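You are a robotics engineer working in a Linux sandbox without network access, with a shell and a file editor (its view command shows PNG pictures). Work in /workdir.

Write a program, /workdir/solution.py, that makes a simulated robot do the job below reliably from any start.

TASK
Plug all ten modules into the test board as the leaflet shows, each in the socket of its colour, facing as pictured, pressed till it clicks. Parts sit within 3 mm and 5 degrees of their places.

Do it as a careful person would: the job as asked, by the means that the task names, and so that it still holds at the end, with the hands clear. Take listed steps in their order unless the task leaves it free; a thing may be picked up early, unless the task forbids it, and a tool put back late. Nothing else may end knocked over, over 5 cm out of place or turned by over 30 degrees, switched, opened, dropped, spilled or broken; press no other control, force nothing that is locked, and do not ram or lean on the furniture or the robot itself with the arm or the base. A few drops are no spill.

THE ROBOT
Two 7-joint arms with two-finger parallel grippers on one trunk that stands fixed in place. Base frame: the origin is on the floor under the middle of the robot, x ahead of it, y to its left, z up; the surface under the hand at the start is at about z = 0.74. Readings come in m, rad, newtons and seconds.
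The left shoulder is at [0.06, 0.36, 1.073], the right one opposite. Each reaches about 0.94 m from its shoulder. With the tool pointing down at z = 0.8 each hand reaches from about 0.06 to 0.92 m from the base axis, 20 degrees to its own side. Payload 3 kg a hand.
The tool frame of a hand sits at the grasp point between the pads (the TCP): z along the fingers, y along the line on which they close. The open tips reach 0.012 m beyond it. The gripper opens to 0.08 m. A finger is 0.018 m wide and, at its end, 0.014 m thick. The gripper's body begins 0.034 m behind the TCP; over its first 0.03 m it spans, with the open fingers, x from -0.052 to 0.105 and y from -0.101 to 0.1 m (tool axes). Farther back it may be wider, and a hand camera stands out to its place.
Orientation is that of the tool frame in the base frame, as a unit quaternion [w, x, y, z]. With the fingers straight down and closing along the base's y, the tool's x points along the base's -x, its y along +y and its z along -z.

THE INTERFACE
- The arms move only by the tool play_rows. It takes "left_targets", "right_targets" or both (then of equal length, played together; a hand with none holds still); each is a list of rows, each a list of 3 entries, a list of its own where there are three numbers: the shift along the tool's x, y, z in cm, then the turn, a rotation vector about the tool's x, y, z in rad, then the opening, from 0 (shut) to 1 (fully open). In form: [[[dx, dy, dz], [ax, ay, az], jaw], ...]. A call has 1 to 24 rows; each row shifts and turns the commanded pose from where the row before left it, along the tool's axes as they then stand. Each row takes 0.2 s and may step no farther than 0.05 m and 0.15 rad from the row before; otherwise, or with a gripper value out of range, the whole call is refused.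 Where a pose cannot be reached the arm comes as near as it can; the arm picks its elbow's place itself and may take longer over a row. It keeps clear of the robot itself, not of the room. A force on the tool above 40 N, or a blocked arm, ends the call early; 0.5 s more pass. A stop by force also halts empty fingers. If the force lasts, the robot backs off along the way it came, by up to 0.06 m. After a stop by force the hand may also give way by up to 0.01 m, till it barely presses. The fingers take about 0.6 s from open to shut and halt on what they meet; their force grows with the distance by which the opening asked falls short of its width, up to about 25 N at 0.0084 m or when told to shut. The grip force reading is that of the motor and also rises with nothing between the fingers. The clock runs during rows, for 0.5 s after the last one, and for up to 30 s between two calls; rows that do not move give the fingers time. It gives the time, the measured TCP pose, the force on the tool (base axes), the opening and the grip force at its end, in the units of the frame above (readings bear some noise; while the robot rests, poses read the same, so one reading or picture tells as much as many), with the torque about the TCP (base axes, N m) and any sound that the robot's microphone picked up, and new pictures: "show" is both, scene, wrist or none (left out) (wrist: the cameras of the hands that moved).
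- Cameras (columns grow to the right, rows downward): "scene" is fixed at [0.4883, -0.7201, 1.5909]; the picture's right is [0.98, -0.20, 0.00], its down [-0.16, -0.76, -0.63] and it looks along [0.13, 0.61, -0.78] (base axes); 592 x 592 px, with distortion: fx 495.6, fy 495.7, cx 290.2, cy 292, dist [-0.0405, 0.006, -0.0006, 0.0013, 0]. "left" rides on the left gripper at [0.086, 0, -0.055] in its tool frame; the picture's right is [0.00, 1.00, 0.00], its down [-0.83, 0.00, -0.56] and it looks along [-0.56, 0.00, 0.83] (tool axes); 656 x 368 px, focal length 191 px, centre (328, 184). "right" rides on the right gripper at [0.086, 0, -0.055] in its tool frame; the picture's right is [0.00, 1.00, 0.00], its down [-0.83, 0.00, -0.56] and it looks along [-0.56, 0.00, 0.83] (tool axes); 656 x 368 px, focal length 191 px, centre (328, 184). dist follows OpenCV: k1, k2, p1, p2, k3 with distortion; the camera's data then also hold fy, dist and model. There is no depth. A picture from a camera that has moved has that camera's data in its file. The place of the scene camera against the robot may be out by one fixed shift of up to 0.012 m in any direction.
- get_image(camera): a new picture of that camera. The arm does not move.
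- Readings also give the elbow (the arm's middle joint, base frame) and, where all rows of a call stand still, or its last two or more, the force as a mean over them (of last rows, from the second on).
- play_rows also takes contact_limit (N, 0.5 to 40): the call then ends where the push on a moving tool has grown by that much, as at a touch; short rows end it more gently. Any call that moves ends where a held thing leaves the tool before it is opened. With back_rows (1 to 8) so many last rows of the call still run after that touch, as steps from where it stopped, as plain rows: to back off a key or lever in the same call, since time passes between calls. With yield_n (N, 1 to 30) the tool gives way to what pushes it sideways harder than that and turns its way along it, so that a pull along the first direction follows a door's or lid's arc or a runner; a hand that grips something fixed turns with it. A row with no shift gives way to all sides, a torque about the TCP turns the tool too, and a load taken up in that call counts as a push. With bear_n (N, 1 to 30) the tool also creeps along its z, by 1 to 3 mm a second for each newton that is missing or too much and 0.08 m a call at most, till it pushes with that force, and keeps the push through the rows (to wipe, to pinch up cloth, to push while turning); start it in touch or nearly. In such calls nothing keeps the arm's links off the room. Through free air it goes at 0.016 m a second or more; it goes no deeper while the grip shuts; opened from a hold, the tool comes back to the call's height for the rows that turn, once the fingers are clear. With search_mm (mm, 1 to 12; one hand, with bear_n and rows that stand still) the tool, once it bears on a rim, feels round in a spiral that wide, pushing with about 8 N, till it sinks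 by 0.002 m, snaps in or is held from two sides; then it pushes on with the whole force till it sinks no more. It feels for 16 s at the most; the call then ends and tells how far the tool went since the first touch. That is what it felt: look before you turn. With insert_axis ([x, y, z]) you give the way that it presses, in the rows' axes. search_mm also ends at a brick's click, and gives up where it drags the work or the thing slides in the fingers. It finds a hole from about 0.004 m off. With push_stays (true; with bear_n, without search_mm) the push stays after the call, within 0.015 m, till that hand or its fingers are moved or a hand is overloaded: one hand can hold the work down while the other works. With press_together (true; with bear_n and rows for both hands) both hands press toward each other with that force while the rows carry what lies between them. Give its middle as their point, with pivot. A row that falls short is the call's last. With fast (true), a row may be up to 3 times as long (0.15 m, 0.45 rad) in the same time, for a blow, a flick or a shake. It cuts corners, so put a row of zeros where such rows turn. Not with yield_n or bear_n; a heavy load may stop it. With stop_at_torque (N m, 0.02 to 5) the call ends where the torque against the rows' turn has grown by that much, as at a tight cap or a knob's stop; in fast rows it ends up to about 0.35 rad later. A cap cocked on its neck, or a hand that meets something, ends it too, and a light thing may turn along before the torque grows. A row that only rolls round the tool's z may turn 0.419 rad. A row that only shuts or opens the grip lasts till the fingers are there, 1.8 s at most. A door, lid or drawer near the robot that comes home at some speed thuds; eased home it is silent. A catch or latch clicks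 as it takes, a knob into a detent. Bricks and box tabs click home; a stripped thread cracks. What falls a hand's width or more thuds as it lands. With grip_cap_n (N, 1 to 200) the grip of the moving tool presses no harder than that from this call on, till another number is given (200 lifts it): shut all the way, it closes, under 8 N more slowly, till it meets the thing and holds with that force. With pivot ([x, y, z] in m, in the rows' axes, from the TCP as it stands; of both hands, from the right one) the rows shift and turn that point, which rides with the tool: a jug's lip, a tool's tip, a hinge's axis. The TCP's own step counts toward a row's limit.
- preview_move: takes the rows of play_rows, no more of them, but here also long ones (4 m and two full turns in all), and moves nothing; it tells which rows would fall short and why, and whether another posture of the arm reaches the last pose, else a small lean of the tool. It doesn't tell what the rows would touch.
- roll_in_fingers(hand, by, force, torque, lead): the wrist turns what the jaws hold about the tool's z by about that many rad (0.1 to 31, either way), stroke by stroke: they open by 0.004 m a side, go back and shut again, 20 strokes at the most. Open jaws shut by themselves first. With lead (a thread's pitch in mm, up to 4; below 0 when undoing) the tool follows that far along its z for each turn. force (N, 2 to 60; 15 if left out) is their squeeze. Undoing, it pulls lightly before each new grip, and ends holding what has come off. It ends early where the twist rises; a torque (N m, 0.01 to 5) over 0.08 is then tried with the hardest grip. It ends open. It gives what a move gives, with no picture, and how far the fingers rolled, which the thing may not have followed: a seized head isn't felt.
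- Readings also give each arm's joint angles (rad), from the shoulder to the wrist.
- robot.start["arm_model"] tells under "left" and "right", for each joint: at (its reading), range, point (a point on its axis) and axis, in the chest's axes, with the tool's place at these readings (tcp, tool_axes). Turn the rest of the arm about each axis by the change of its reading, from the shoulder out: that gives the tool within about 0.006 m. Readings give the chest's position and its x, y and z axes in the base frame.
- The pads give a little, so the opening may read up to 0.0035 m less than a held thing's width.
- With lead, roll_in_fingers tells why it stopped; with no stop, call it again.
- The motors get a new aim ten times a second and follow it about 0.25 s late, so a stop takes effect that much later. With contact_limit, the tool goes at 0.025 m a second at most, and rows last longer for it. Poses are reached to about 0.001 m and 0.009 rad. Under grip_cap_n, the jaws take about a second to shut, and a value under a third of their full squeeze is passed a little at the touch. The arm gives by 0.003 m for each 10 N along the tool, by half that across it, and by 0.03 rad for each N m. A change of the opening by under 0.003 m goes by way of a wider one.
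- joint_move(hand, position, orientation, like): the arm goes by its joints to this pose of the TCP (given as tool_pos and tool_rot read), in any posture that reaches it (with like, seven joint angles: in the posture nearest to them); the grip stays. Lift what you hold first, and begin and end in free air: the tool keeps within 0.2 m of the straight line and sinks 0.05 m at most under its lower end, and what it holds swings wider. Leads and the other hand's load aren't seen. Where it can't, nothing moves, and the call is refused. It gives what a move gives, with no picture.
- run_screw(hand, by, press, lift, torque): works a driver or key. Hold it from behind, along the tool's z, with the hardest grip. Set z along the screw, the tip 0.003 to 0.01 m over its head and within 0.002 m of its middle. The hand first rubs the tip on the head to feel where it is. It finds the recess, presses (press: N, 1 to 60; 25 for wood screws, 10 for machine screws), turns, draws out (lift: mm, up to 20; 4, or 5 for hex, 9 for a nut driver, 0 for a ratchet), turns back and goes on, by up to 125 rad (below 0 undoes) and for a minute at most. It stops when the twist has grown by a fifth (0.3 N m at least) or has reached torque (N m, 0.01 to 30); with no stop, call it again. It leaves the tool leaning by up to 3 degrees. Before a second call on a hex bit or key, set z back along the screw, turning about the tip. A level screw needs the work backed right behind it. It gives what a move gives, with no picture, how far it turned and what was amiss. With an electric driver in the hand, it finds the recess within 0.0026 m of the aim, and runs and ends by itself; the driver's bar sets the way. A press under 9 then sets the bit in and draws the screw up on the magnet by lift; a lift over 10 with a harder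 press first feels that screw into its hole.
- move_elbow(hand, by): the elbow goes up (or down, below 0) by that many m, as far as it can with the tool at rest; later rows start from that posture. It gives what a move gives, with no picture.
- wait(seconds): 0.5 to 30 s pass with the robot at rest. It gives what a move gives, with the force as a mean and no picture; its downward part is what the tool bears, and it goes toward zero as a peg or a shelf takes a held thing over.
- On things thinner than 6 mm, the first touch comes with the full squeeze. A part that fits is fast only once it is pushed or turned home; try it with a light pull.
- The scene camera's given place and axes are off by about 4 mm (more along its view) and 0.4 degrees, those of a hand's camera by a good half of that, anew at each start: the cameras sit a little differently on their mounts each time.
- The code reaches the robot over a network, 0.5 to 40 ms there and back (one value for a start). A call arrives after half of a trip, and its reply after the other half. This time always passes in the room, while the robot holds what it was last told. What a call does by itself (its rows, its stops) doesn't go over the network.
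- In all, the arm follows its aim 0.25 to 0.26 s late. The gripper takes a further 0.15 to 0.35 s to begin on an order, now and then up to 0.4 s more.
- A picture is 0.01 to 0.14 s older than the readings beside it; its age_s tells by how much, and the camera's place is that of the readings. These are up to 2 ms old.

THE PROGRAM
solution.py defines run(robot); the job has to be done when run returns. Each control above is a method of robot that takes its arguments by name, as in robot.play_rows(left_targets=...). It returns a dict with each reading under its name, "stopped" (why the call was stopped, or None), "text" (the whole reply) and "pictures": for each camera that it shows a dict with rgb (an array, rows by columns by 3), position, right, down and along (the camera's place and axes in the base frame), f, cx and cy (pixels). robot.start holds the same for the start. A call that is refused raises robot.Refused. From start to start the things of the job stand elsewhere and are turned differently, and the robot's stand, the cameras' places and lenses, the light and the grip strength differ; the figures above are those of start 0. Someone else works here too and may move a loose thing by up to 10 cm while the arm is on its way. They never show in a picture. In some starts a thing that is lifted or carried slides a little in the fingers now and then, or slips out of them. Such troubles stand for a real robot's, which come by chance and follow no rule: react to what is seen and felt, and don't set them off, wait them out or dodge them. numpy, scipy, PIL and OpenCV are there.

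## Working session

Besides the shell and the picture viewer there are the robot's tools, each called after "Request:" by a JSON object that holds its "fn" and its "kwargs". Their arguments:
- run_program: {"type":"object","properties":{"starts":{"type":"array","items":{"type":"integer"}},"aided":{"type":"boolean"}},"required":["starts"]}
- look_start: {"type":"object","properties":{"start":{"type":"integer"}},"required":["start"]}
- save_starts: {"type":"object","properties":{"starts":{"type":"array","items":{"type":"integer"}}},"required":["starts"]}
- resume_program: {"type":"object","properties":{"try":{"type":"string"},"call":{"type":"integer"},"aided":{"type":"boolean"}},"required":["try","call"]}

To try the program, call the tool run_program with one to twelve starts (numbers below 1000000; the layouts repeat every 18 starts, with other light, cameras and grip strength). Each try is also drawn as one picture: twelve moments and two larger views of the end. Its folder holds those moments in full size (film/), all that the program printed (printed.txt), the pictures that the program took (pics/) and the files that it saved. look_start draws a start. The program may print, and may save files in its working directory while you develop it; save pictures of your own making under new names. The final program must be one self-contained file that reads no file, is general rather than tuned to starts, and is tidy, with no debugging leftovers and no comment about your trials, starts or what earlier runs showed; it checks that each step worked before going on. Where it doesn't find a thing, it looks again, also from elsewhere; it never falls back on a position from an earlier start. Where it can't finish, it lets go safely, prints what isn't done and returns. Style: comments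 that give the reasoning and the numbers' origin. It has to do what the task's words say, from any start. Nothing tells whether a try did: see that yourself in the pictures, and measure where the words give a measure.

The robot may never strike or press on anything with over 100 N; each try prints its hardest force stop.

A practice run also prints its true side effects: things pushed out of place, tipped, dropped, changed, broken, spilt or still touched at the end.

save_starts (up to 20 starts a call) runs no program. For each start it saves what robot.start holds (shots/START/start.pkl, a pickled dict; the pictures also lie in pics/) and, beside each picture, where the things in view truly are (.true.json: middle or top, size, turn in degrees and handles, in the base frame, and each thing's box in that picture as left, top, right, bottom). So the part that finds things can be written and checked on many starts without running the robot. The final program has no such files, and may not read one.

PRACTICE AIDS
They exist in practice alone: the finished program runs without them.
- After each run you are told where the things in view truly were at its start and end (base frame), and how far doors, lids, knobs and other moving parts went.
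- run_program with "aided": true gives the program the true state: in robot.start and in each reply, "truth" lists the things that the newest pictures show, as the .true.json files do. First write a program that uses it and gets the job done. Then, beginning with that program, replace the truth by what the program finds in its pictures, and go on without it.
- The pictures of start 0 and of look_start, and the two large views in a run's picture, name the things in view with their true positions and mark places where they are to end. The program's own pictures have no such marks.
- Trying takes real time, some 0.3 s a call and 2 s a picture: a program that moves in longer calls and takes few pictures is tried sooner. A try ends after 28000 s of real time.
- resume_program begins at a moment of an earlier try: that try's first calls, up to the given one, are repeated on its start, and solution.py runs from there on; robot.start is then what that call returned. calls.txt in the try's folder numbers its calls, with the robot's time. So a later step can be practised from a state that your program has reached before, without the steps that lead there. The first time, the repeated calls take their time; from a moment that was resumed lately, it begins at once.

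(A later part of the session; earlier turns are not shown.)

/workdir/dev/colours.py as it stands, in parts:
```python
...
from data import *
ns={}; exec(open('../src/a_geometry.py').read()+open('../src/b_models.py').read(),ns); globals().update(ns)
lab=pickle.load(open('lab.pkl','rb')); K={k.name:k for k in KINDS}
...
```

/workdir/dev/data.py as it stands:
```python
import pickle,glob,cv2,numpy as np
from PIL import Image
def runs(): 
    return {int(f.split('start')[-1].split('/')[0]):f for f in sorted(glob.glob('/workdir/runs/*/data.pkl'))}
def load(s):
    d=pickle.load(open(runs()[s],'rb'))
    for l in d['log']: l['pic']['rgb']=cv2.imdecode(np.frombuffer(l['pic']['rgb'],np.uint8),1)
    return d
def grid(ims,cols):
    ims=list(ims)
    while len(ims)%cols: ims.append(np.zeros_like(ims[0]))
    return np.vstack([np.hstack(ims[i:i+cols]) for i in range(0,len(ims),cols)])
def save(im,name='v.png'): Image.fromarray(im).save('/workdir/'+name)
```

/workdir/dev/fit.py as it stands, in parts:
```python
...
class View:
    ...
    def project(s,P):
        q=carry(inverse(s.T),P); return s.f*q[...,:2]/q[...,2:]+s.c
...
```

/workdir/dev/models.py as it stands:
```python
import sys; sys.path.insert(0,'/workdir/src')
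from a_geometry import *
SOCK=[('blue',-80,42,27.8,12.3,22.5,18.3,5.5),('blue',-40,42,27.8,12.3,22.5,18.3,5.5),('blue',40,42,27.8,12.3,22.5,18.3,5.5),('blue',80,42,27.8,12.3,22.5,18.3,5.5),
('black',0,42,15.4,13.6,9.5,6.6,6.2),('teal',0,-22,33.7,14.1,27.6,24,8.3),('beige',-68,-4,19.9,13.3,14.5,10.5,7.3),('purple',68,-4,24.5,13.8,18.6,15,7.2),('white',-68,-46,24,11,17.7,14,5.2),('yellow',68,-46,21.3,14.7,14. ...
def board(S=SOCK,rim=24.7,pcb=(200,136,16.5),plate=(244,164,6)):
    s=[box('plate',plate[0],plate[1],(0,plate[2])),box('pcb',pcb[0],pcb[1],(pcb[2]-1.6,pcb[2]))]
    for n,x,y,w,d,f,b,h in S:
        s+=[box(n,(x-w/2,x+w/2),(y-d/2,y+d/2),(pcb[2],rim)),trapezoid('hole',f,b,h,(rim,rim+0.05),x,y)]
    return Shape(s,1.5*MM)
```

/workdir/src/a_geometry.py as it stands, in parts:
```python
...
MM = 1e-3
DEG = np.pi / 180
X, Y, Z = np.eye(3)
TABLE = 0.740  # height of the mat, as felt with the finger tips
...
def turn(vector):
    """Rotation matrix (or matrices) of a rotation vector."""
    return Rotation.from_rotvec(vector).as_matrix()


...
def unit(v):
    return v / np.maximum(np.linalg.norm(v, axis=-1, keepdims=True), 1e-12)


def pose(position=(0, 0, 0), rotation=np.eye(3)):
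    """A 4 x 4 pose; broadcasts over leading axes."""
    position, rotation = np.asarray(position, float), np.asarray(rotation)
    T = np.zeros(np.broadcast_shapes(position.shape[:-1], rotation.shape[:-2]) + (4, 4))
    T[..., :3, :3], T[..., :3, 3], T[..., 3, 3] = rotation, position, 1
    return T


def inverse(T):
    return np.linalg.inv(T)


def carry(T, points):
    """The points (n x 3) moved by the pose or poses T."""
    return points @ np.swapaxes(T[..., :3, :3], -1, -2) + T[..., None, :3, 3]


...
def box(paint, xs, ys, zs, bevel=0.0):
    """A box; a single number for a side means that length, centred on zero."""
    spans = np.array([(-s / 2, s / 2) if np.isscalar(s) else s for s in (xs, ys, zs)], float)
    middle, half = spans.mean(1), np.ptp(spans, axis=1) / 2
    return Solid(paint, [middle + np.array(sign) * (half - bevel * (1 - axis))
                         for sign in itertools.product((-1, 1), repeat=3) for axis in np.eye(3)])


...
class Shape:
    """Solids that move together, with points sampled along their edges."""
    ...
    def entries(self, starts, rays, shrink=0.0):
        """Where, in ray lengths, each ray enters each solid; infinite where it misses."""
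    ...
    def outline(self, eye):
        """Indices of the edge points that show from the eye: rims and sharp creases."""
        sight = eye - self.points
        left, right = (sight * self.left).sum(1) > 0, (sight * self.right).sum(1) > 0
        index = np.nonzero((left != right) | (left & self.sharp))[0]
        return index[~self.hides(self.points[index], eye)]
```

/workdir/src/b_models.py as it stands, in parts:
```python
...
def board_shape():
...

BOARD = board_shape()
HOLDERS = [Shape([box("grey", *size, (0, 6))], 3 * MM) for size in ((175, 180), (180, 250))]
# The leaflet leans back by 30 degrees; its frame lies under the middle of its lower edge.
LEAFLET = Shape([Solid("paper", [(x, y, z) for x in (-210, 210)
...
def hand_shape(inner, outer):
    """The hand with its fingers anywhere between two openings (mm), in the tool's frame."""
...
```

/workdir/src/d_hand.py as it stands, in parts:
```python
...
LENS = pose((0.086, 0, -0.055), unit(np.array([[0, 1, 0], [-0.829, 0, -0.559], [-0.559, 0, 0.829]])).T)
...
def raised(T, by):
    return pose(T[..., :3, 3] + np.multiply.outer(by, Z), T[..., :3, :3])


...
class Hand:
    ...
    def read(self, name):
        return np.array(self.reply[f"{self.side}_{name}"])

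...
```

View /workdir/v.png

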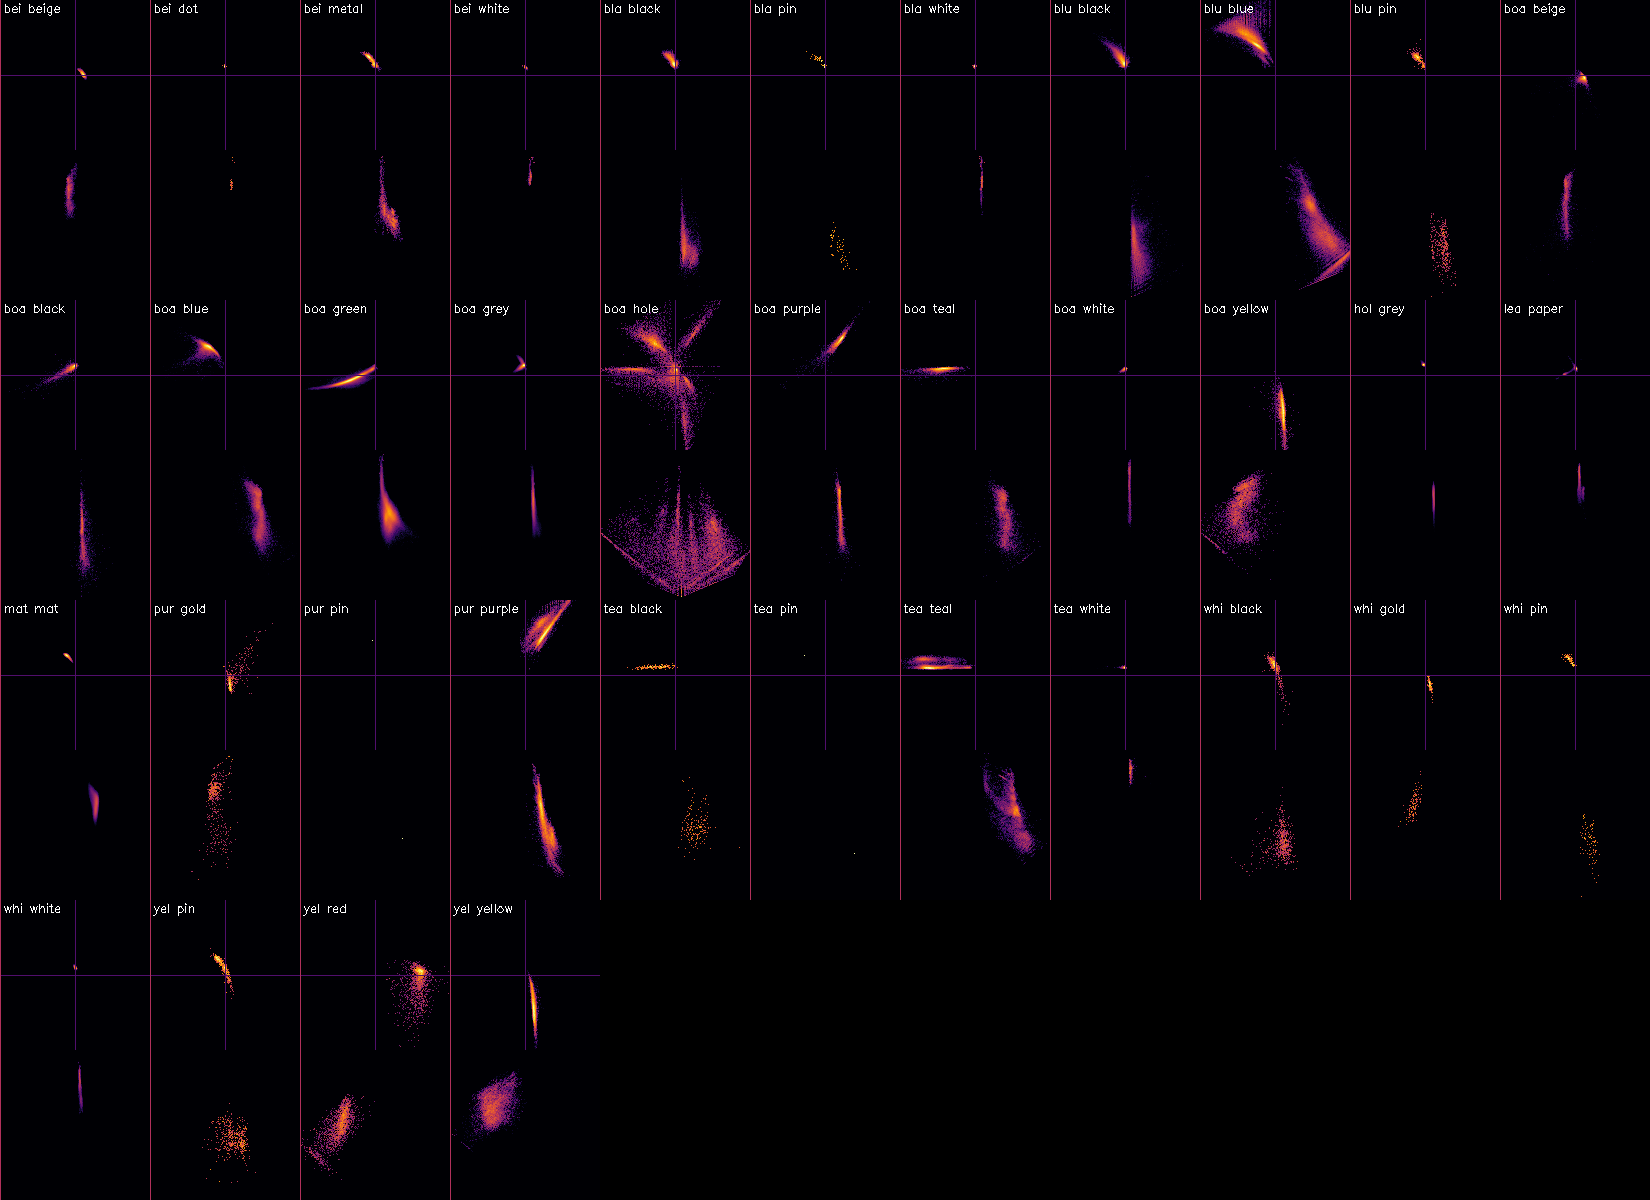

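```bash
cd /workdir/dev; cat > pock.py <<'E'
import sys; sys.path.insert(0,'/workdir')
from fit import View
from data import *
ns={}; exec(open('../src/a_geometry.py').read()+open('../src/b_models.py').read(),ns); globals().update(ns)
lab=pickle.load(open('lab.pkl','rb')); ims=[[],[]]
for s in sorted(runs(),key=lambda s:s%18):
    d=load(s); vs=[View(l['pic'],l['side'],lab[s]['mount']) for l in d['log']]
    for j,nm in enumerate(('speed module holder','module holder')):
        t=[t for t in d['things'] if t['name']==nm][0]
        T=pose(t['centre'][:2]+[0.74],turn(Z*t['yaw']*DEG))
        gx,gy=np.meshgrid(np.arange(-100,100)*MM,np.arange(135,-135,-1)*MM); G=carry(T,np.stack([gx,gy,gx*0+0.016],-1).reshape(-1,3))
        S=[]
        for v in vs:
            uv=v.project(G).astype(np.float32).reshape(270,200,2); z=carry(inverse(v.T),G)[:,2].reshape(270,200); r=np.linalg.norm(G-v.T[:3,3],axis=1).reshape(270,200)
            c=cv2.remap(v.img,uv[...,0],uv[...,1],cv2.INTER_LINEAR); c[~((z>0.03)&(r<0.33)&(uv[...,0]>1)&(uv[...,0]<654)&(uv[...,1]>1)&(uv[...,1]<236))]=np.nan; S.append(c)
        im=np.nan_to_num(np.nanmedian(S,0)); im=np.clip(im*1.6,0,255).astype(np.uint8); cv2.putText(im,str(s)+'/'+str(s%18),(3,14),0,0.5,(255,255,0)); ims[j].append(im)
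save(grid(ims[0][:18]+ims[1][:18],9))
E
python3 pock.py 2>/dev/null
```

```text
(no output)
```

View /workdir/v.png

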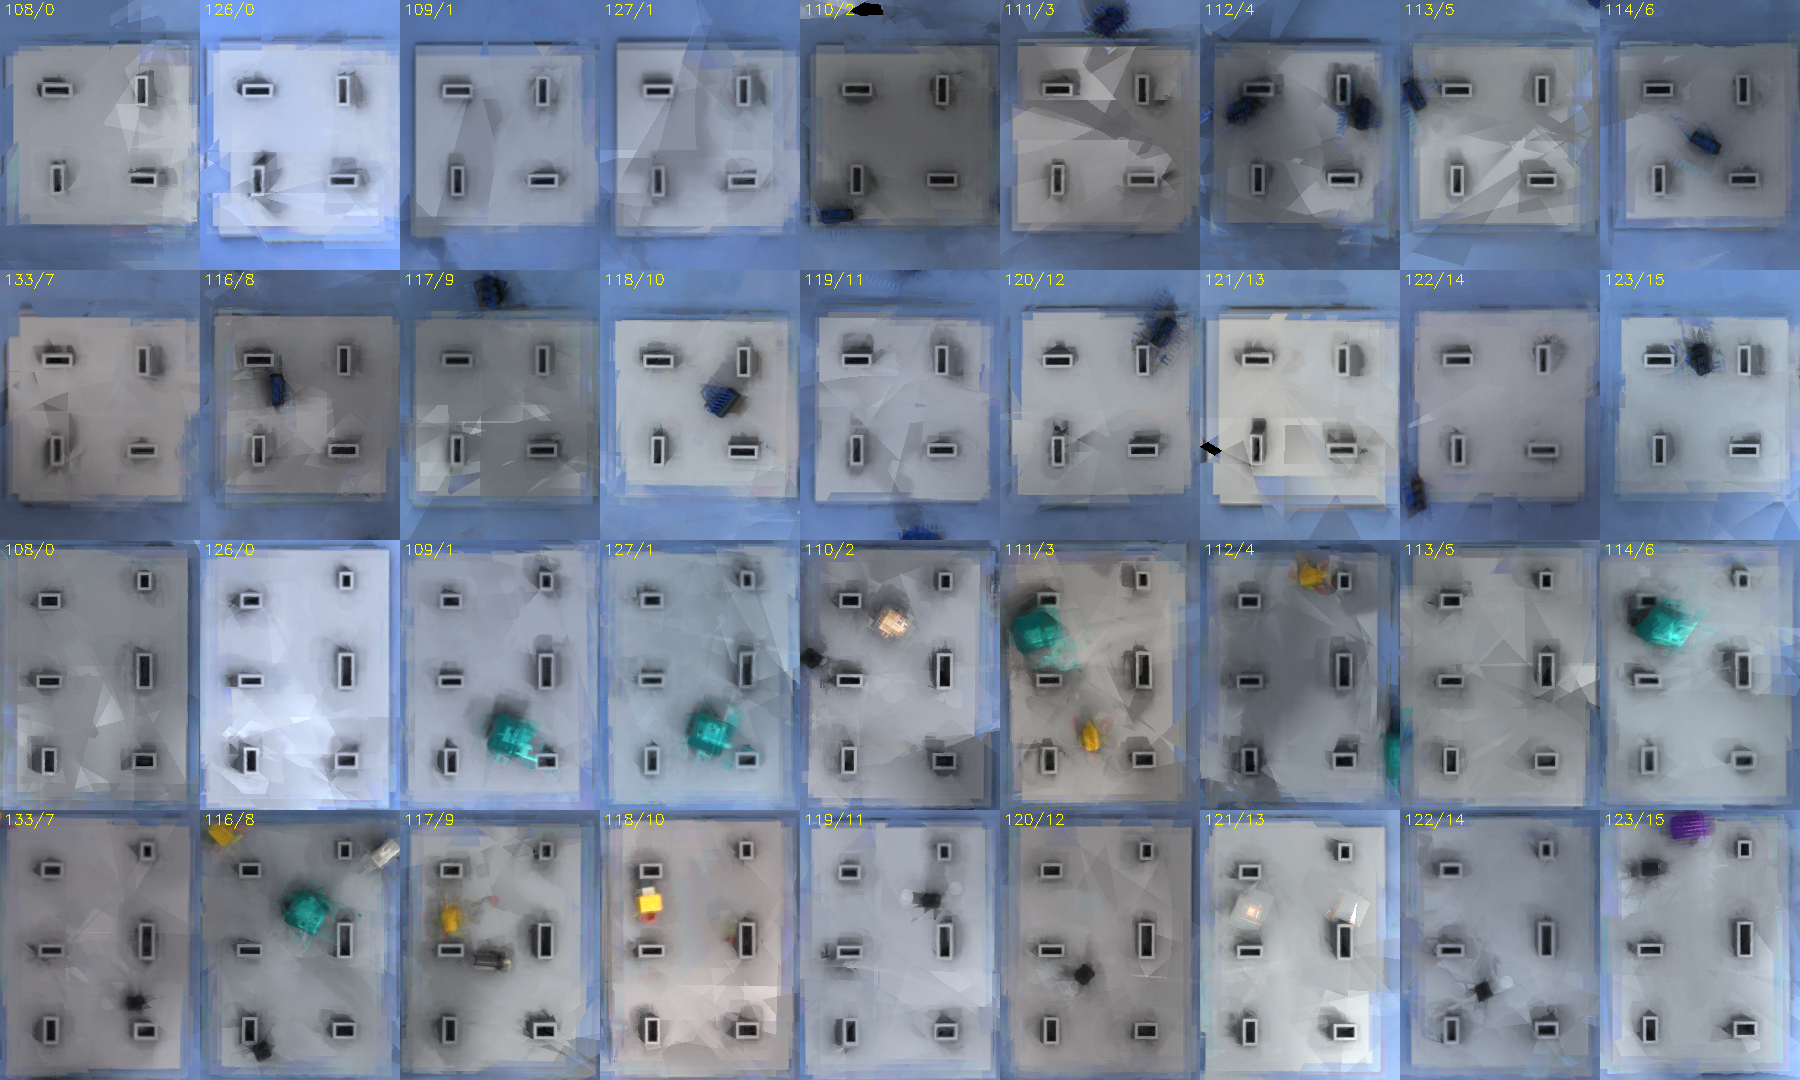

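```bash
cd /workdir/dev; cat > handmask.py <<'E'
import sys; sys.path.insert(0,'/workdir')
from data import *
ns={}; exec(open('../src/a_geometry.py').read()+open('../src/b_models.py').read()+open('../src/d_hand.py').read(),ns); globals().update(ns)
L=pickle.load(open('../runs/009_start29/log.pkl','rb'))
print([l.get('tag') for l in L]); l=[l for l in L if 'held' in str(l.get('tag'))][0]; print(l.keys())
ims=[]
def draw(rgb,w):
    im=cv2.resize(rgb,None,fx=1.5,fy=1.5,interpolation=cv2.INTER_CUBIC)
    for s in hand_shape(w,w).solids[3:]:
        q=carry(inverse(LENS),s.corners); uv=(191*q[:,:2]/q[:,2:]+[328,184])*1.5
        cv2.polylines(im,[cv2.convexHull(uv.astype(np.int32))],True,(255,0,0))
    return im[200:,150:-150]
d=load(112); ims.append(draw(d['log'][0]['pic']['rgb'],80))
for l in L:
    if 'held' in str(l.get('tag')):
        p=list(l['pictures'].values())[0] if 'pictures' in l else l['pic']
        w=[v for k,v in l.items() if 'gripper_width' in k]
        ims.append(draw(p['rgb'],round(min(w)*1000)))
save(grid(ims[:9],3))
E
python3 handmask.py
cat > paintfit.py <<'E'
import pickle,numpy as np,collections
C=pickle.load(open('col.pkl','rb'))
def feat(rgb):
    l=np.log(rgb.astype(float)+8); return np.stack([l.mean(-1),l[...,0]-l[...,1],l[...,2]-l[...,1]],-1)
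mat=collections.defaultdict(list)
for tag,p,s,k,h,rgb in C:
    if p=='mat': mat[s,h].append(rgb)
mat={k:np.median(np.vstack(v),0) for k,v in mat.items()}
ref=np.array([60,75,100.])
D=collections.defaultdict(list)
for tag,p,s,k,h,rgb in C:
    D[str(p),tag if tag in('board','holder') else ''].append(feat(rgb*ref/mat[s,h]))
for key in sorted(D):
    f=np.vstack(D[key]); m=np.median(f,0); e=m[1:]/np.linalg.norm(m[1:]) if np.linalg.norm(m[1:])>0.1 else np.array([-0.6,0.8])
    g=np.c_[f[:,0],f[:,1:]@e,f[:,1:]@[e[1],-e[0]]]
    print(key,len(f),m.round(2),'sd68',(np.diff(np.percentile(g,[16,84],axis=0),axis=0)[0]/2).round(3),'sd95',(np.diff(np.percentile(g,[2.5,97.5],axis=0),axis=0)[0]/4).round(3))
E
python3 paintfit.py
```

```text
['board', 'board', 'board', 'board', 'board', 'board', 'board', 'board', 'board', 'board', 'board', 'board', 'board', 'board', 'board', 'board', 'board', 'board', 'board', 'board', 'board', 'board', 'board', 'board', 'board', 'board', 'blue pre', 'blue held', 'blue', 'blue', 'blue', 'blue', 'blue', 'blue', 'blue', 'blue', 'blue', 'hand', 'hand', 'hand', 'teal pre', 'teal held', 'teal', 'teal', 'teal', 'teal', 'teal', 'teal', 'teal', 'teal', 'teal', 'beige pre', 'beige held', 'beige', 'beige', 'beige', 'beige', 'beige', 'beige', 'beige', 'beige', 'beige', 'purple pre', 'purple held', 'purple', 'purple', 'purple', 'purple', 'purple', 'purple', 'purple', 'purple', 'purple', 'white pre', 'white held', 'white', 'white', 'white', 'white', 'white', 'white', 'white', 'white', 'white', 'yellow pre', 'yellow held', 'yellow', 'yellow', 'yellow', 'yellow', 'yellow', 'yellow', 'yellow', 'yellow', 'yellow', 'black pre', 'black held', 'black', 'black', 'black', 'black', 'black', 'black', 'black', 'black', 'black']
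dict_keys(['stopped', 'text', 't', 'left_tool_pos', 'left_tool_rot', 'left_contact_force', 'left_mean force', 'left_torque', 'left_gripper_width', 'left_gripper_force', 'left_joint angles', 'left_elbow', 'right_tool_pos', 'right_tool_rot', 'right_contact_force', 'right_mean force', 'right_torque', 'right_gripper_width', 'right_gripper_force', 'right_joint angles', 'right_elbow', "left joints allow a turn about the tool's z of", 'chest position', 'chest axes', 'stops so far', 'pictures', 'tag'])
('beige', '') 6795 [ 4.78  0.19 -0.19] sd68 [0.313 0.048 0.018] sd95 [0.276 0.054 0.02 ]
('beige', 'board') 3945 [ 4.5   0.21 -0.28] sd68 [0.529 0.05  0.045] sd95 [0.395 0.072 0.062]
('black', '') 49174 [ 3.28 -0.05  0.12] sd68 [0.447 0.126 0.046] sd95 [0.468 0.147 0.064]
('black', 'board') 3500 [ 3.63 -0.06 -0.02] sd68 [0.507 0.035 0.145] sd95 [0.461 0.048 0.193]
('blue', '') 45238 [ 3.63 -0.56  0.72] sd68 [0.657 0.32  0.106] sd95 [0.585 0.277 0.238]
('blue', 'board') 20959 [ 4.21 -0.41  0.46] sd68 [0.532 0.102 0.072] sd95 [0.419 0.144 0.15 ]
('dot', '') 31 [ 4.94 -0.01  0.01] sd68 [0.101 0.017 0.012] sd95 [0.201 0.015 0.011]
('gold', '') 801 [ 4.66  0.12 -0.4 ] sd68 [0.48  0.185 0.089] sd95 [0.558 0.213 0.197]
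('green', 'board') 363483 [ 4.15 -0.55 -0.31] sd68 [0.255 0.243 0.039] sd95 [0.388 0.278 0.089]
('grey', 'board') 273678 [ 4.44 -0.04  0.02] sd68 [0.381 0.027 0.048] sd95 [0.401 0.067 0.065]
('grey', 'holder') 181106 [ 4.56 -0.03  0.04] sd68 [0.263 0.015 0.013] sd95 [0.364 0.044 0.016]
('hole', 'board') 12603 [ 3.23 -0.24 -0.05] sd68 [0.595 0.37  0.602] sd95 [0.523 0.495 0.658]
('mat', '') 401601 [ 4.44 -0.19  0.26] sd68 [0.213 0.044 0.017] sd95 [0.22  0.051 0.017]
('metal', '') 3770 [ 4.13 -0.08  0.17] sd68 [0.273 0.129 0.033] sd95 [0.38  0.095 0.033]
('paper', '') 17083 [ 4.98  0.02 -0.05] sd68 [0.327 0.03  0.082] sd95 [0.336 0.054 0.092]
('pin', '') 1374 [ 3.45 -0.13  0.15] sd68 [0.336 0.176 0.042] sd95 [0.346 0.186 0.058]
('purple', '') 17908 [3.99 0.47 0.89] sd68 [0.5   0.31  0.118] sd95 [0.471 0.4   0.121]
('purple', 'board') 4480 [4.28 0.36 0.63] sd68 [0.537 0.149 0.04 ] sd95 [0.39  0.221 0.058]
('red', '') 2932 [ 3.91  1.07 -0.19] sd68 [0.37  0.107 0.274] sd95 [0.367 0.164 0.308]
('teal', '') 20212 [ 4.23 -1.07 -0.02] sd68 [0.532 0.252 0.09 ] sd95 [0.463 0.307 0.068]
('teal', 'board') 5380 [ 4.16 -0.79 -0.06] sd68 [0.528 0.158 0.024] sd95 [0.385 0.203 0.032]
('white', '') 30591 [ 5.02  0.01 -0.03] sd68 [0.305 0.026 0.013] sd95 [0.311 0.024 0.014]
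('white', 'board') 4586 [ 4.9   0.   -0.05] sd68 [0.502 0.016 0.034] sd95 [0.377 0.018 0.041]
('yellow', '') 14095 [ 4.36  0.21 -1.01] sd68 [0.317 0.268 0.044] sd95 [0.289 0.264 0.038]
('yellow', 'board') 5304 [ 4.39  0.19 -1.08] sd68 [0.53  0.262 0.042] sd95 [0.4   0.323 0.052]
```

View /workdir/v.png

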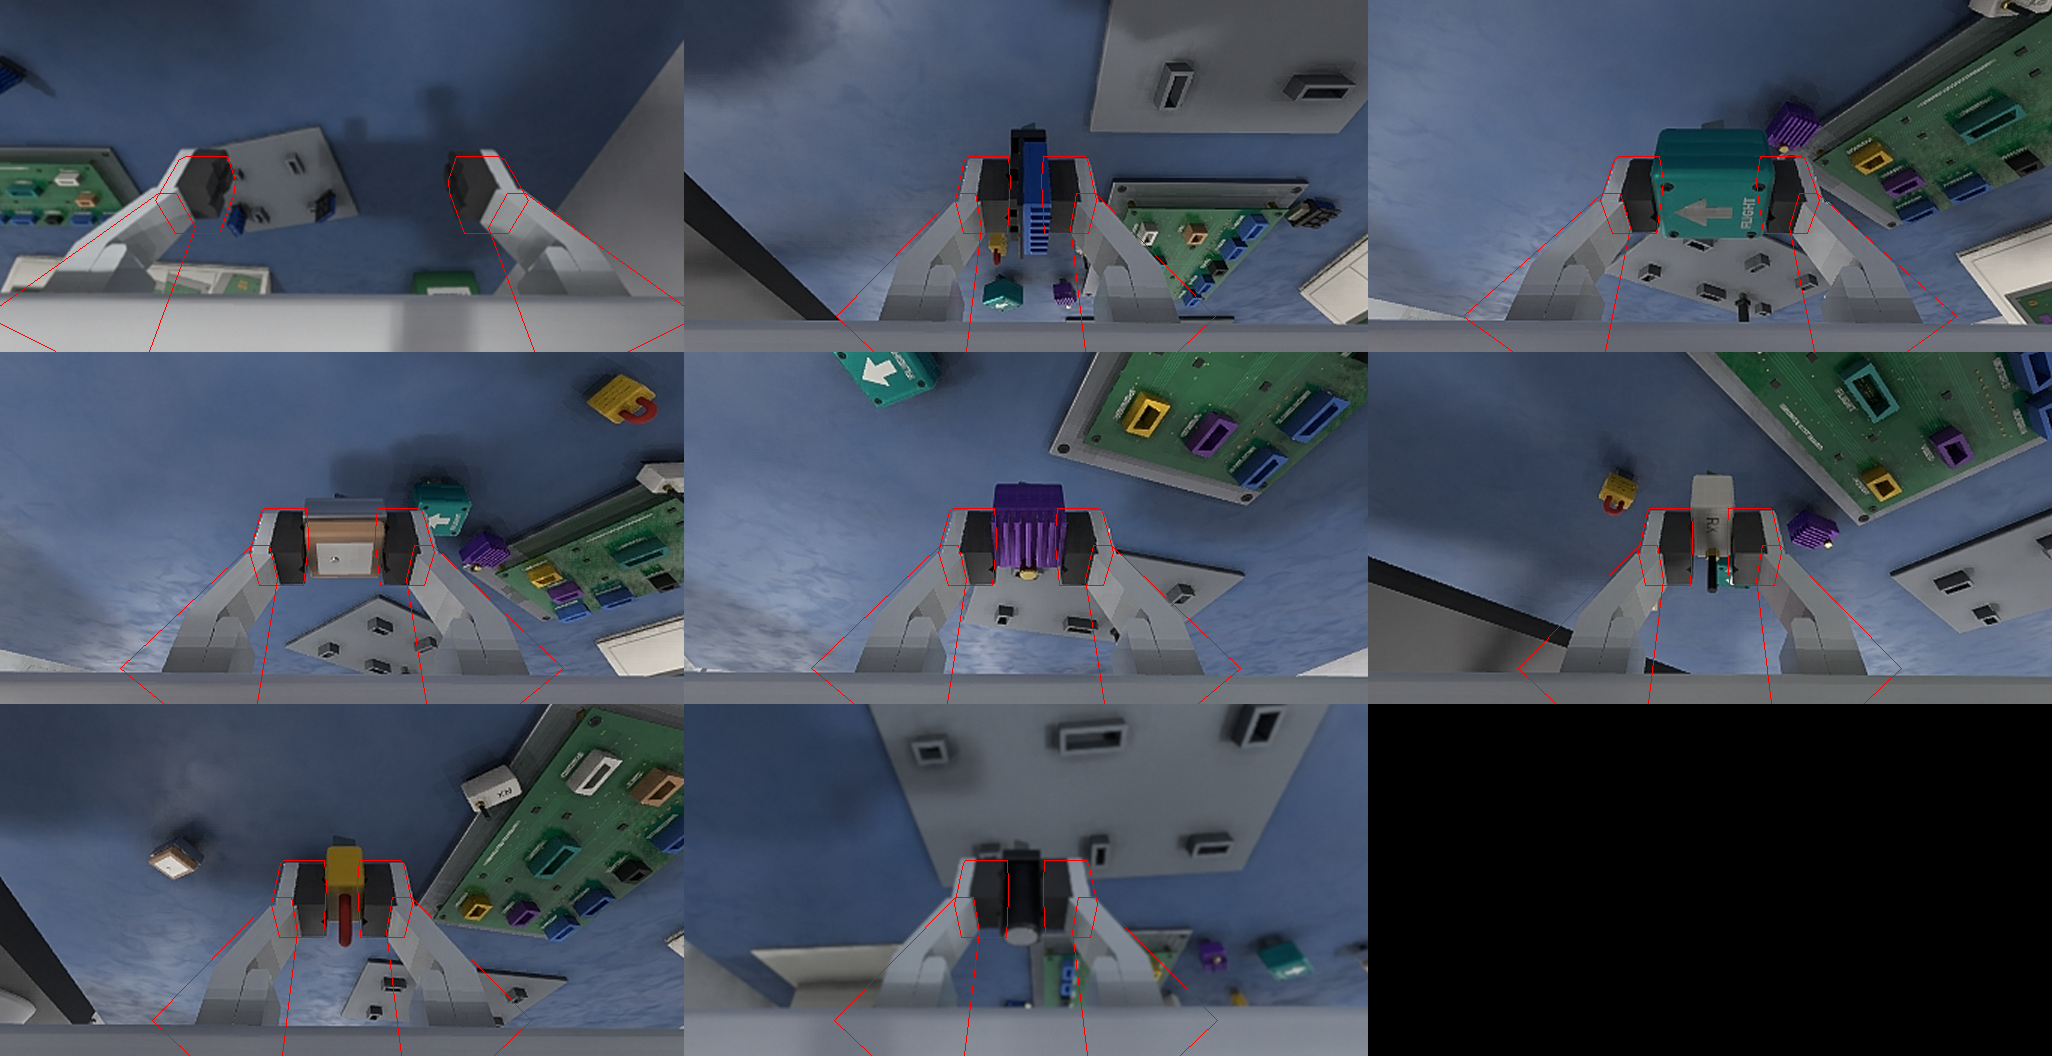

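```bash
cd /workdir; python3 - <<'E'
s=open('src/b_models.py').read()
s=s.replace('''BOARD = board_shape()
HOLDERS = [Shape([box("grey", *size, (0, 6))], 3 * MM) for size in ((175, 180), (180, 250))]
''','''def holder_shape(size, pockets):
    solids = [box("grey", *size, (0, 6))]
    for x, y, w, d in pockets:
        solids += [box(paint, (x - w / 2 + wall, x + w / 2 - wall), (y - d / 2 + wall, y + d / 2 - wall), zs)
                   for paint, wall, zs in (("pocket", 0, (6, 16)), ("hole", 3, (16, 16.1)))]
    return Shape(solids, 2 * MM)


BOARD = board_shape()
HOLDERS = [
    holder_shape((175, 180), [(-42.5, 45, 29.5, 12.5), (42.5, 45, 12.5, 29.5),
                              (-42.5, -45, 12.5, 29.5), (42.5, -45, 29.5, 12.5)]),
    holder_shape((180, 250), [(-50, 75, 21.5, 14.5), (45, 95, 13.5, 16.5), (-50, -5, 24.5, 12.5),
                              (45, 5, 15.5, 34.5), (-50, -85, 14.5, 25.5), (45, -85, 22, 15.5)]),
]
''')
open('src/b_models.py','w').write(s)
E
cat > src/c_vision.py <<'E'

# ------------------------------------------------------------------ pictures
# A colour is taken as a tone: log brightness, log red/green and log blue/green, after the
# camera's cast has been taken out by the mat's colour. Each paint's tones were measured on
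# pictures of the parts: their middle, then their spread in brightness, in saturation (which
# gloss and shade change most) and in hue.

MAT_RGB = np.array([60, 75, 100])
PAINTS = {
    "mat": (4.42, -0.19, 0.25, 0.28, 0.06, 0.025),
    "grey": (4.50, -0.035, 0.04, 0.36, 0.035, 0.025),
    "pocket": (4.00, -0.035, 0.05, 0.65, 0.05, 0.03),
    "hole": (3.10, -0.10, 0.00, 0.60, 0.30, 0.30),
    "green": (4.15, -0.55, -0.30, 0.35, 0.27, 0.07),
    "paper": (5.00, 0.02, -0.04, 0.35, 0.05, 0.04),
    "pin": (3.55, -0.11, 0.14, 0.45, 0.16, 0.06),
    "black": (3.25, -0.06, 0.12, 0.42, 0.13, 0.055),
    "blue": (3.70, -0.55, 0.70, 0.62, 0.28, 0.12),
    "teal": (4.20, -0.98, -0.02, 0.52, 0.30, 0.09),
    "metal": (4.15, -0.08, 0.15, 0.45, 0.12, 0.045),
    "beige": (4.75, 0.18, -0.18, 0.38, 0.08, 0.035),
    "purple": (4.00, 0.45, 0.85, 0.50, 0.33, 0.12),
    "white": (5.05, 0.01, -0.025, 0.32, 0.035, 0.025),
    "dot": (4.95, 0.00, 0.00, 0.40, 0.035, 0.025),
    "gold": (4.65, 0.13, -0.40, 0.50, 0.20, 0.10),
    "yellow": (4.40, 0.21, -0.98, 0.35, 0.29, 0.07),
    "red": (3.90, 1.00, -0.19, 0.40, 0.25, 0.25),
}
SURE = 3.0  # no pixel counts for more than this, as log odds


def likelihood(tones, paint):
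    """Log likelihood of the tones under a paint; heavy-tailed, for print and highlights."""
    middle, spreads = np.array(PAINTS[paint], np.float32).reshape(2, 3)
    a, b = unit(middle[1:] + [-0.02, 0.025])  # greys take their tint from the mat
    axes = (np.array([[1, 0, 0], [0, a, b], [0, b, -a]]) / spreads[:, None]).astype(np.float32)
    off = (tones - middle) @ axes.T
    return -4 * np.log1p(np.einsum("...i,...i", off, off) / 5) - np.log(spreads.prod())


def sample(image, uv, outside=0):
    """The image's values at the pixels uv, an array of two or more axes."""
    flat = uv.reshape(uv.shape[0], -1, 2).astype(np.float32)
    values = cv2.remap(image, flat, None, cv2.INTER_LINEAR, borderValue=[outside] * 4)
    return values.reshape(uv.shape[:-1] + image.shape[2:])


def blurred(image, sigma):
    return cv2.GaussianBlur(image, (0, 0), sigma)


def grown(mask, pixels):
    round_brush = cv2.getStructuringElement(cv2.MORPH_ELLIPSE, (2 * pixels + 1,) * 2)
    return cv2.dilate(mask.astype(np.uint8), round_brush) > 0


class View:
    """A picture of a hand's camera. Its pose follows that hand's calibration."""

    def __init__(self, hand, picture):
        self.hand, self.rgb, self.focal = hand, picture["rgb"], picture["f"]
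        self.centre = np.array([picture["cx"], picture["cy"]]) - 0.5
        axes = np.stack([picture[name] for name in ("right", "down", "along")], 1)
        self.told = pose(picture["position"], Rotation.from_matrix(axes).as_matrix())
        width = round(float(hand.read("gripper_width")) / MM)
        fingers = self.stencils(hand_shape(width, width), self.pose @ inverse(LENS @ hand.mount))
        self.fingers = np.any([mask for _, mask in fingers][3:], 0)
        self.fingers[325:] = True  # the gripper's body

    @property
    def pose(self):
        return raised(self.told @ self.hand.mount, 0) + pose(self.hand.offset) - np.eye(4)

    @property
    def eye(self):
        return self.pose[:3, 3]

    def smooth(self):
        return blurred(self.rgb.astype(np.float32), 0.5)

    def tones(self):
        logs = np.log(self.smooth() * self.hand.balance.astype(np.float32) + 8)
        return logs @ np.float32([[1 / 3, 1, 0], [1 / 3, -1, -1], [1 / 3, 0, 1]])

    def pixels(self, local):
        """Pixels of points in the camera's frame; those behind it land far outside."""
        return self.focal * local[..., :2] / np.maximum(local[..., 2:], 1 * MM) + self.centre

    def project(self, points):
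        return self.pixels(carry(inverse(self.pose), points))

    def rays(self, uv):
        flat = np.concatenate([(uv - self.centre) / self.focal, np.ones(uv.shape[:-1] + (1,))], -1)
        return flat @ self.pose[:3, :3].T

    def stencils(self, shape, T):
        """The paint and the silhouette of each of the shape's solids in this picture."""
        to_camera = inverse(self.pose) @ T
        for k, solid in enumerate(shape.solids):
            local = carry(to_camera, np.vstack([solid.corners, shape.points[shape.owner == k]]))
            uv = self.pixels(local[local[:, 2] > 5 * MM])
            mask = np.zeros(self.rgb.shape[:2], np.uint8)
            if len(uv) > 2:
                cv2.fillConvexPoly(mask, cv2.convexHull(np.int32(uv * 16)), 1, shift=4)
            yield solid.paint, mask

    def blocked(self, things, margin=2):
        """The pixels on or next to the fingers or these things (shape and pose)."""
        masks = [mask for thing in things for _, mask in self.stencils(*thing)]
        return grown(self.fingers, 7) | grown(np.any(masks + [self.fingers], 0), margin)

    def backdrop(self, tones, fixtures):
        """How likely each pixel is if it shows the mat or a fixture that lies there."""
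        known = {"mat": likelihood(tones, "mat")}
        best = known["mat"].copy()
        for thing in fixtures:
            for paint, mask in self.stencils(*thing):
                if mask.any():
                    if paint not in known:
                        known[paint] = likelihood(tones, paint)
                    np.maximum(best, known[paint], out=best, where=grown(mask, 2))
                    if paint in ("grey", "green"):  # a plate hides what lies under it
                        np.copyto(best, known[paint], where=~grown(mask == 0, 2))
        return np.maximum(best, -3)


# --------------------------------------------------------------- edge fitting

def edge_offsets(view, image, blocked, shape, T, reach):
    """Looks for a picture edge within reach (pixels) across each visible edge point.

    Gives the points' indices, their normals in the picture, the offsets and their weights.
    """
    index = shape.outline((inverse(T) @ view.pose)[:3, 3])
    points = carry(T, shape.points[index])
    uv = view.project(points)
    shown = sample(np.float32(~blocked), uv[None])[0] > 0.99 if len(uv) else np.zeros(0, bool)
    if not shown.any():
        return index[:0], np.zeros((0, 2)), np.zeros(0), np.zeros(0)
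    index, points, uv = index[shown], points[shown], uv[shown]
    along = unit(view.project(points + 0.1 * MM * shape.tangents[index] @ T[:3, :3].T) - uv)
    across = along[:, ::-1] * [1, -1]
    steps = np.arange(-reach - 1, reach + 1.01, 0.5)
    lines = (uv[:, None] + across[:, None] * steps[:, None]).astype(np.float32)
    profile = np.mean([cv2.remap(image, lines + np.float32(a * along[:, None]), None, cv2.INTER_CUBIC,
                                 borderMode=cv2.BORDER_REPLICATE) for a in (-1, 0, 1)], 0)
    slope = np.linalg.norm(profile[:, 2:] - profile[:, :-2], axis=2)
    before, here, after, steps = slope[:, :-2], slope[:, 1:-1], slope[:, 2:], steps[2:-2]
    peaks = here * (here > before) * (here >= after)
    k = np.argmax(peaks * np.exp(-0.5 * (steps / (0.6 * reach)) ** 2), 1)
    before, here, after = (a[np.arange(len(k)), k] for a in (before, peaks, after))
    offset = steps[k] + 0.25 * (before - after) / np.minimum(before - 2 * here + after, -1e-6)
    contrast = here / (profile.mean((1, 2)) + 30)
    return index, across, np.where(here > 0, offset, 0), contrast ** 2 / (contrast ** 2 + 0.15 ** 2)


FLAT, UPRIGHT, FREE = (1, 1, 0, 0, 0, 1), (1, 1, 1, 0, 0, 1), (1, 1, 1, 1, 1, 1)


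def fit_edges(sights, shape, T, freedom, reaches=(3, 2, 1.5), hands=()):
    """Moves T till the shape's edges lie on those of the sights (view, image, blocked).

    Robust Gauss-Newton. With hands, their cameras' mounts and their offsets are fitted too.
    """
    prior = np.r_[np.repeat([10 * MM, 0.2], 3) * freedom,
                  np.tile(np.repeat([3 * MM, 0.01, 0.4 * MM], 3), len(hands))]
    for reach in reaches:
        rows = []
        for view, image, blocked in sights:
            index, across, offset, weight = edge_offsets(view, image, blocked, shape, T, reach)
            to_camera = inverse(view.pose) @ T
            local = carry(to_camera, shape.points[index])
            pull = np.c_[across, -(across * local[:, :2]).sum(1) / local[:, 2]] * view.focal / local[:, 2:]
            own = pull @ to_camera[:3, :3]
            camera = -np.c_[pull, np.cross(local, pull), pull @ view.pose[:3, :3].T]
            rows.append(np.hstack([own, np.cross(shape.points[index], own)]
                                  + [camera * (hand is view.hand) for hand in hands]
                                  + [np.c_[offset, weight]]))
        rows = np.vstack(rows)
        A, offset, weight = rows[:, :-2] * prior, rows[:, -2], rows[:, -1]
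        x = np.zeros(len(prior))
        for _ in range(6):
            w = weight / (1 + ((offset - A @ x) / (reach / 4)) ** 2)
            x = np.linalg.solve(A.T @ (A * w[:, None]) + np.eye(len(x)), A.T @ (w * offset))
        x = (x * prior).reshape(-1, 3)
        T = T @ pose(x[0], turn(x[1]))
        for hand, (shift, twist, offset) in zip(hands, x[2:].reshape(-1, 3, 3)):
            hand.mount, hand.offset = hand.mount @ pose(shift, turn(twist)), hand.offset + offset
    return T


def edge_support(sights, shape, T):
    """For each visible edge point: its index, and from 0 to 1 how well the pictures show it."""
    found = [edge_offsets(*sight, shape, T, 2) for sight in sights]
    index, _, offset, weight = (np.concatenate(column) for column in zip(*found))
    return index, weight * np.exp(-0.5 * (offset / 0.6) ** 2)


# ------------------------------------------------------- finding the fixtures

CELL = 4 * MM
GRID = np.stack(np.meshgrid(np.arange(0.2, 1.1, CELL), np.arange(-0.72, 0.72, CELL), [TABLE],
                            indexing="ij"), -1)[:, :, 0]


def from_above(views, layers, height):
    """Each view's layers laid on the grid at that height and averaged, nearer views first.

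    layers gives a view's image and its blocked pixels. Also gives the weight behind each cell.
    """
    points, total, weights = GRID + height * Z, 0, 1e-6
    for view in views:
        image, blocked = layers(view)
        uv = view.project(points)
        weight = sample(np.float32(~blocked), uv) * (0.25 / np.linalg.norm(points - view.eye, axis=-1)) ** 3
        total, weights = total + sample(image, uv).reshape(*weight.shape, -1) * weight[..., None], weights + weight
    return np.float32(total / weights[..., None]), np.float32(weights)


def best_placings(scores, shape, yaws, reach=0.18):
    """For each yaw, the score and the pose at which the shape's top view fits the maps best.

    scores maps paints to grids of how much a cell looks like them; "mat" is what lies around.
    """
    steps = np.arange(-round(reach / CELL), round(reach / CELL) + 1) * CELL
    cells = np.stack(np.meshgrid(steps, steps, [1 * MM], indexing="ij"), -1)[:, :, 0]
    for yaw in yaws:
        gaps = shape.gaps(cells @ turn(yaw * Z))
        kernels = {"mat": (gaps.min(-1) > 0) & (gaps.min(-1) < 12 * MM)}
        inside = shape.entries(cells @ turn(yaw * Z) + 0.012 * Z * 0 + Z, -Z[None, None])
        yield yaw, kernels, inside
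E
```

```text
(no output)
```

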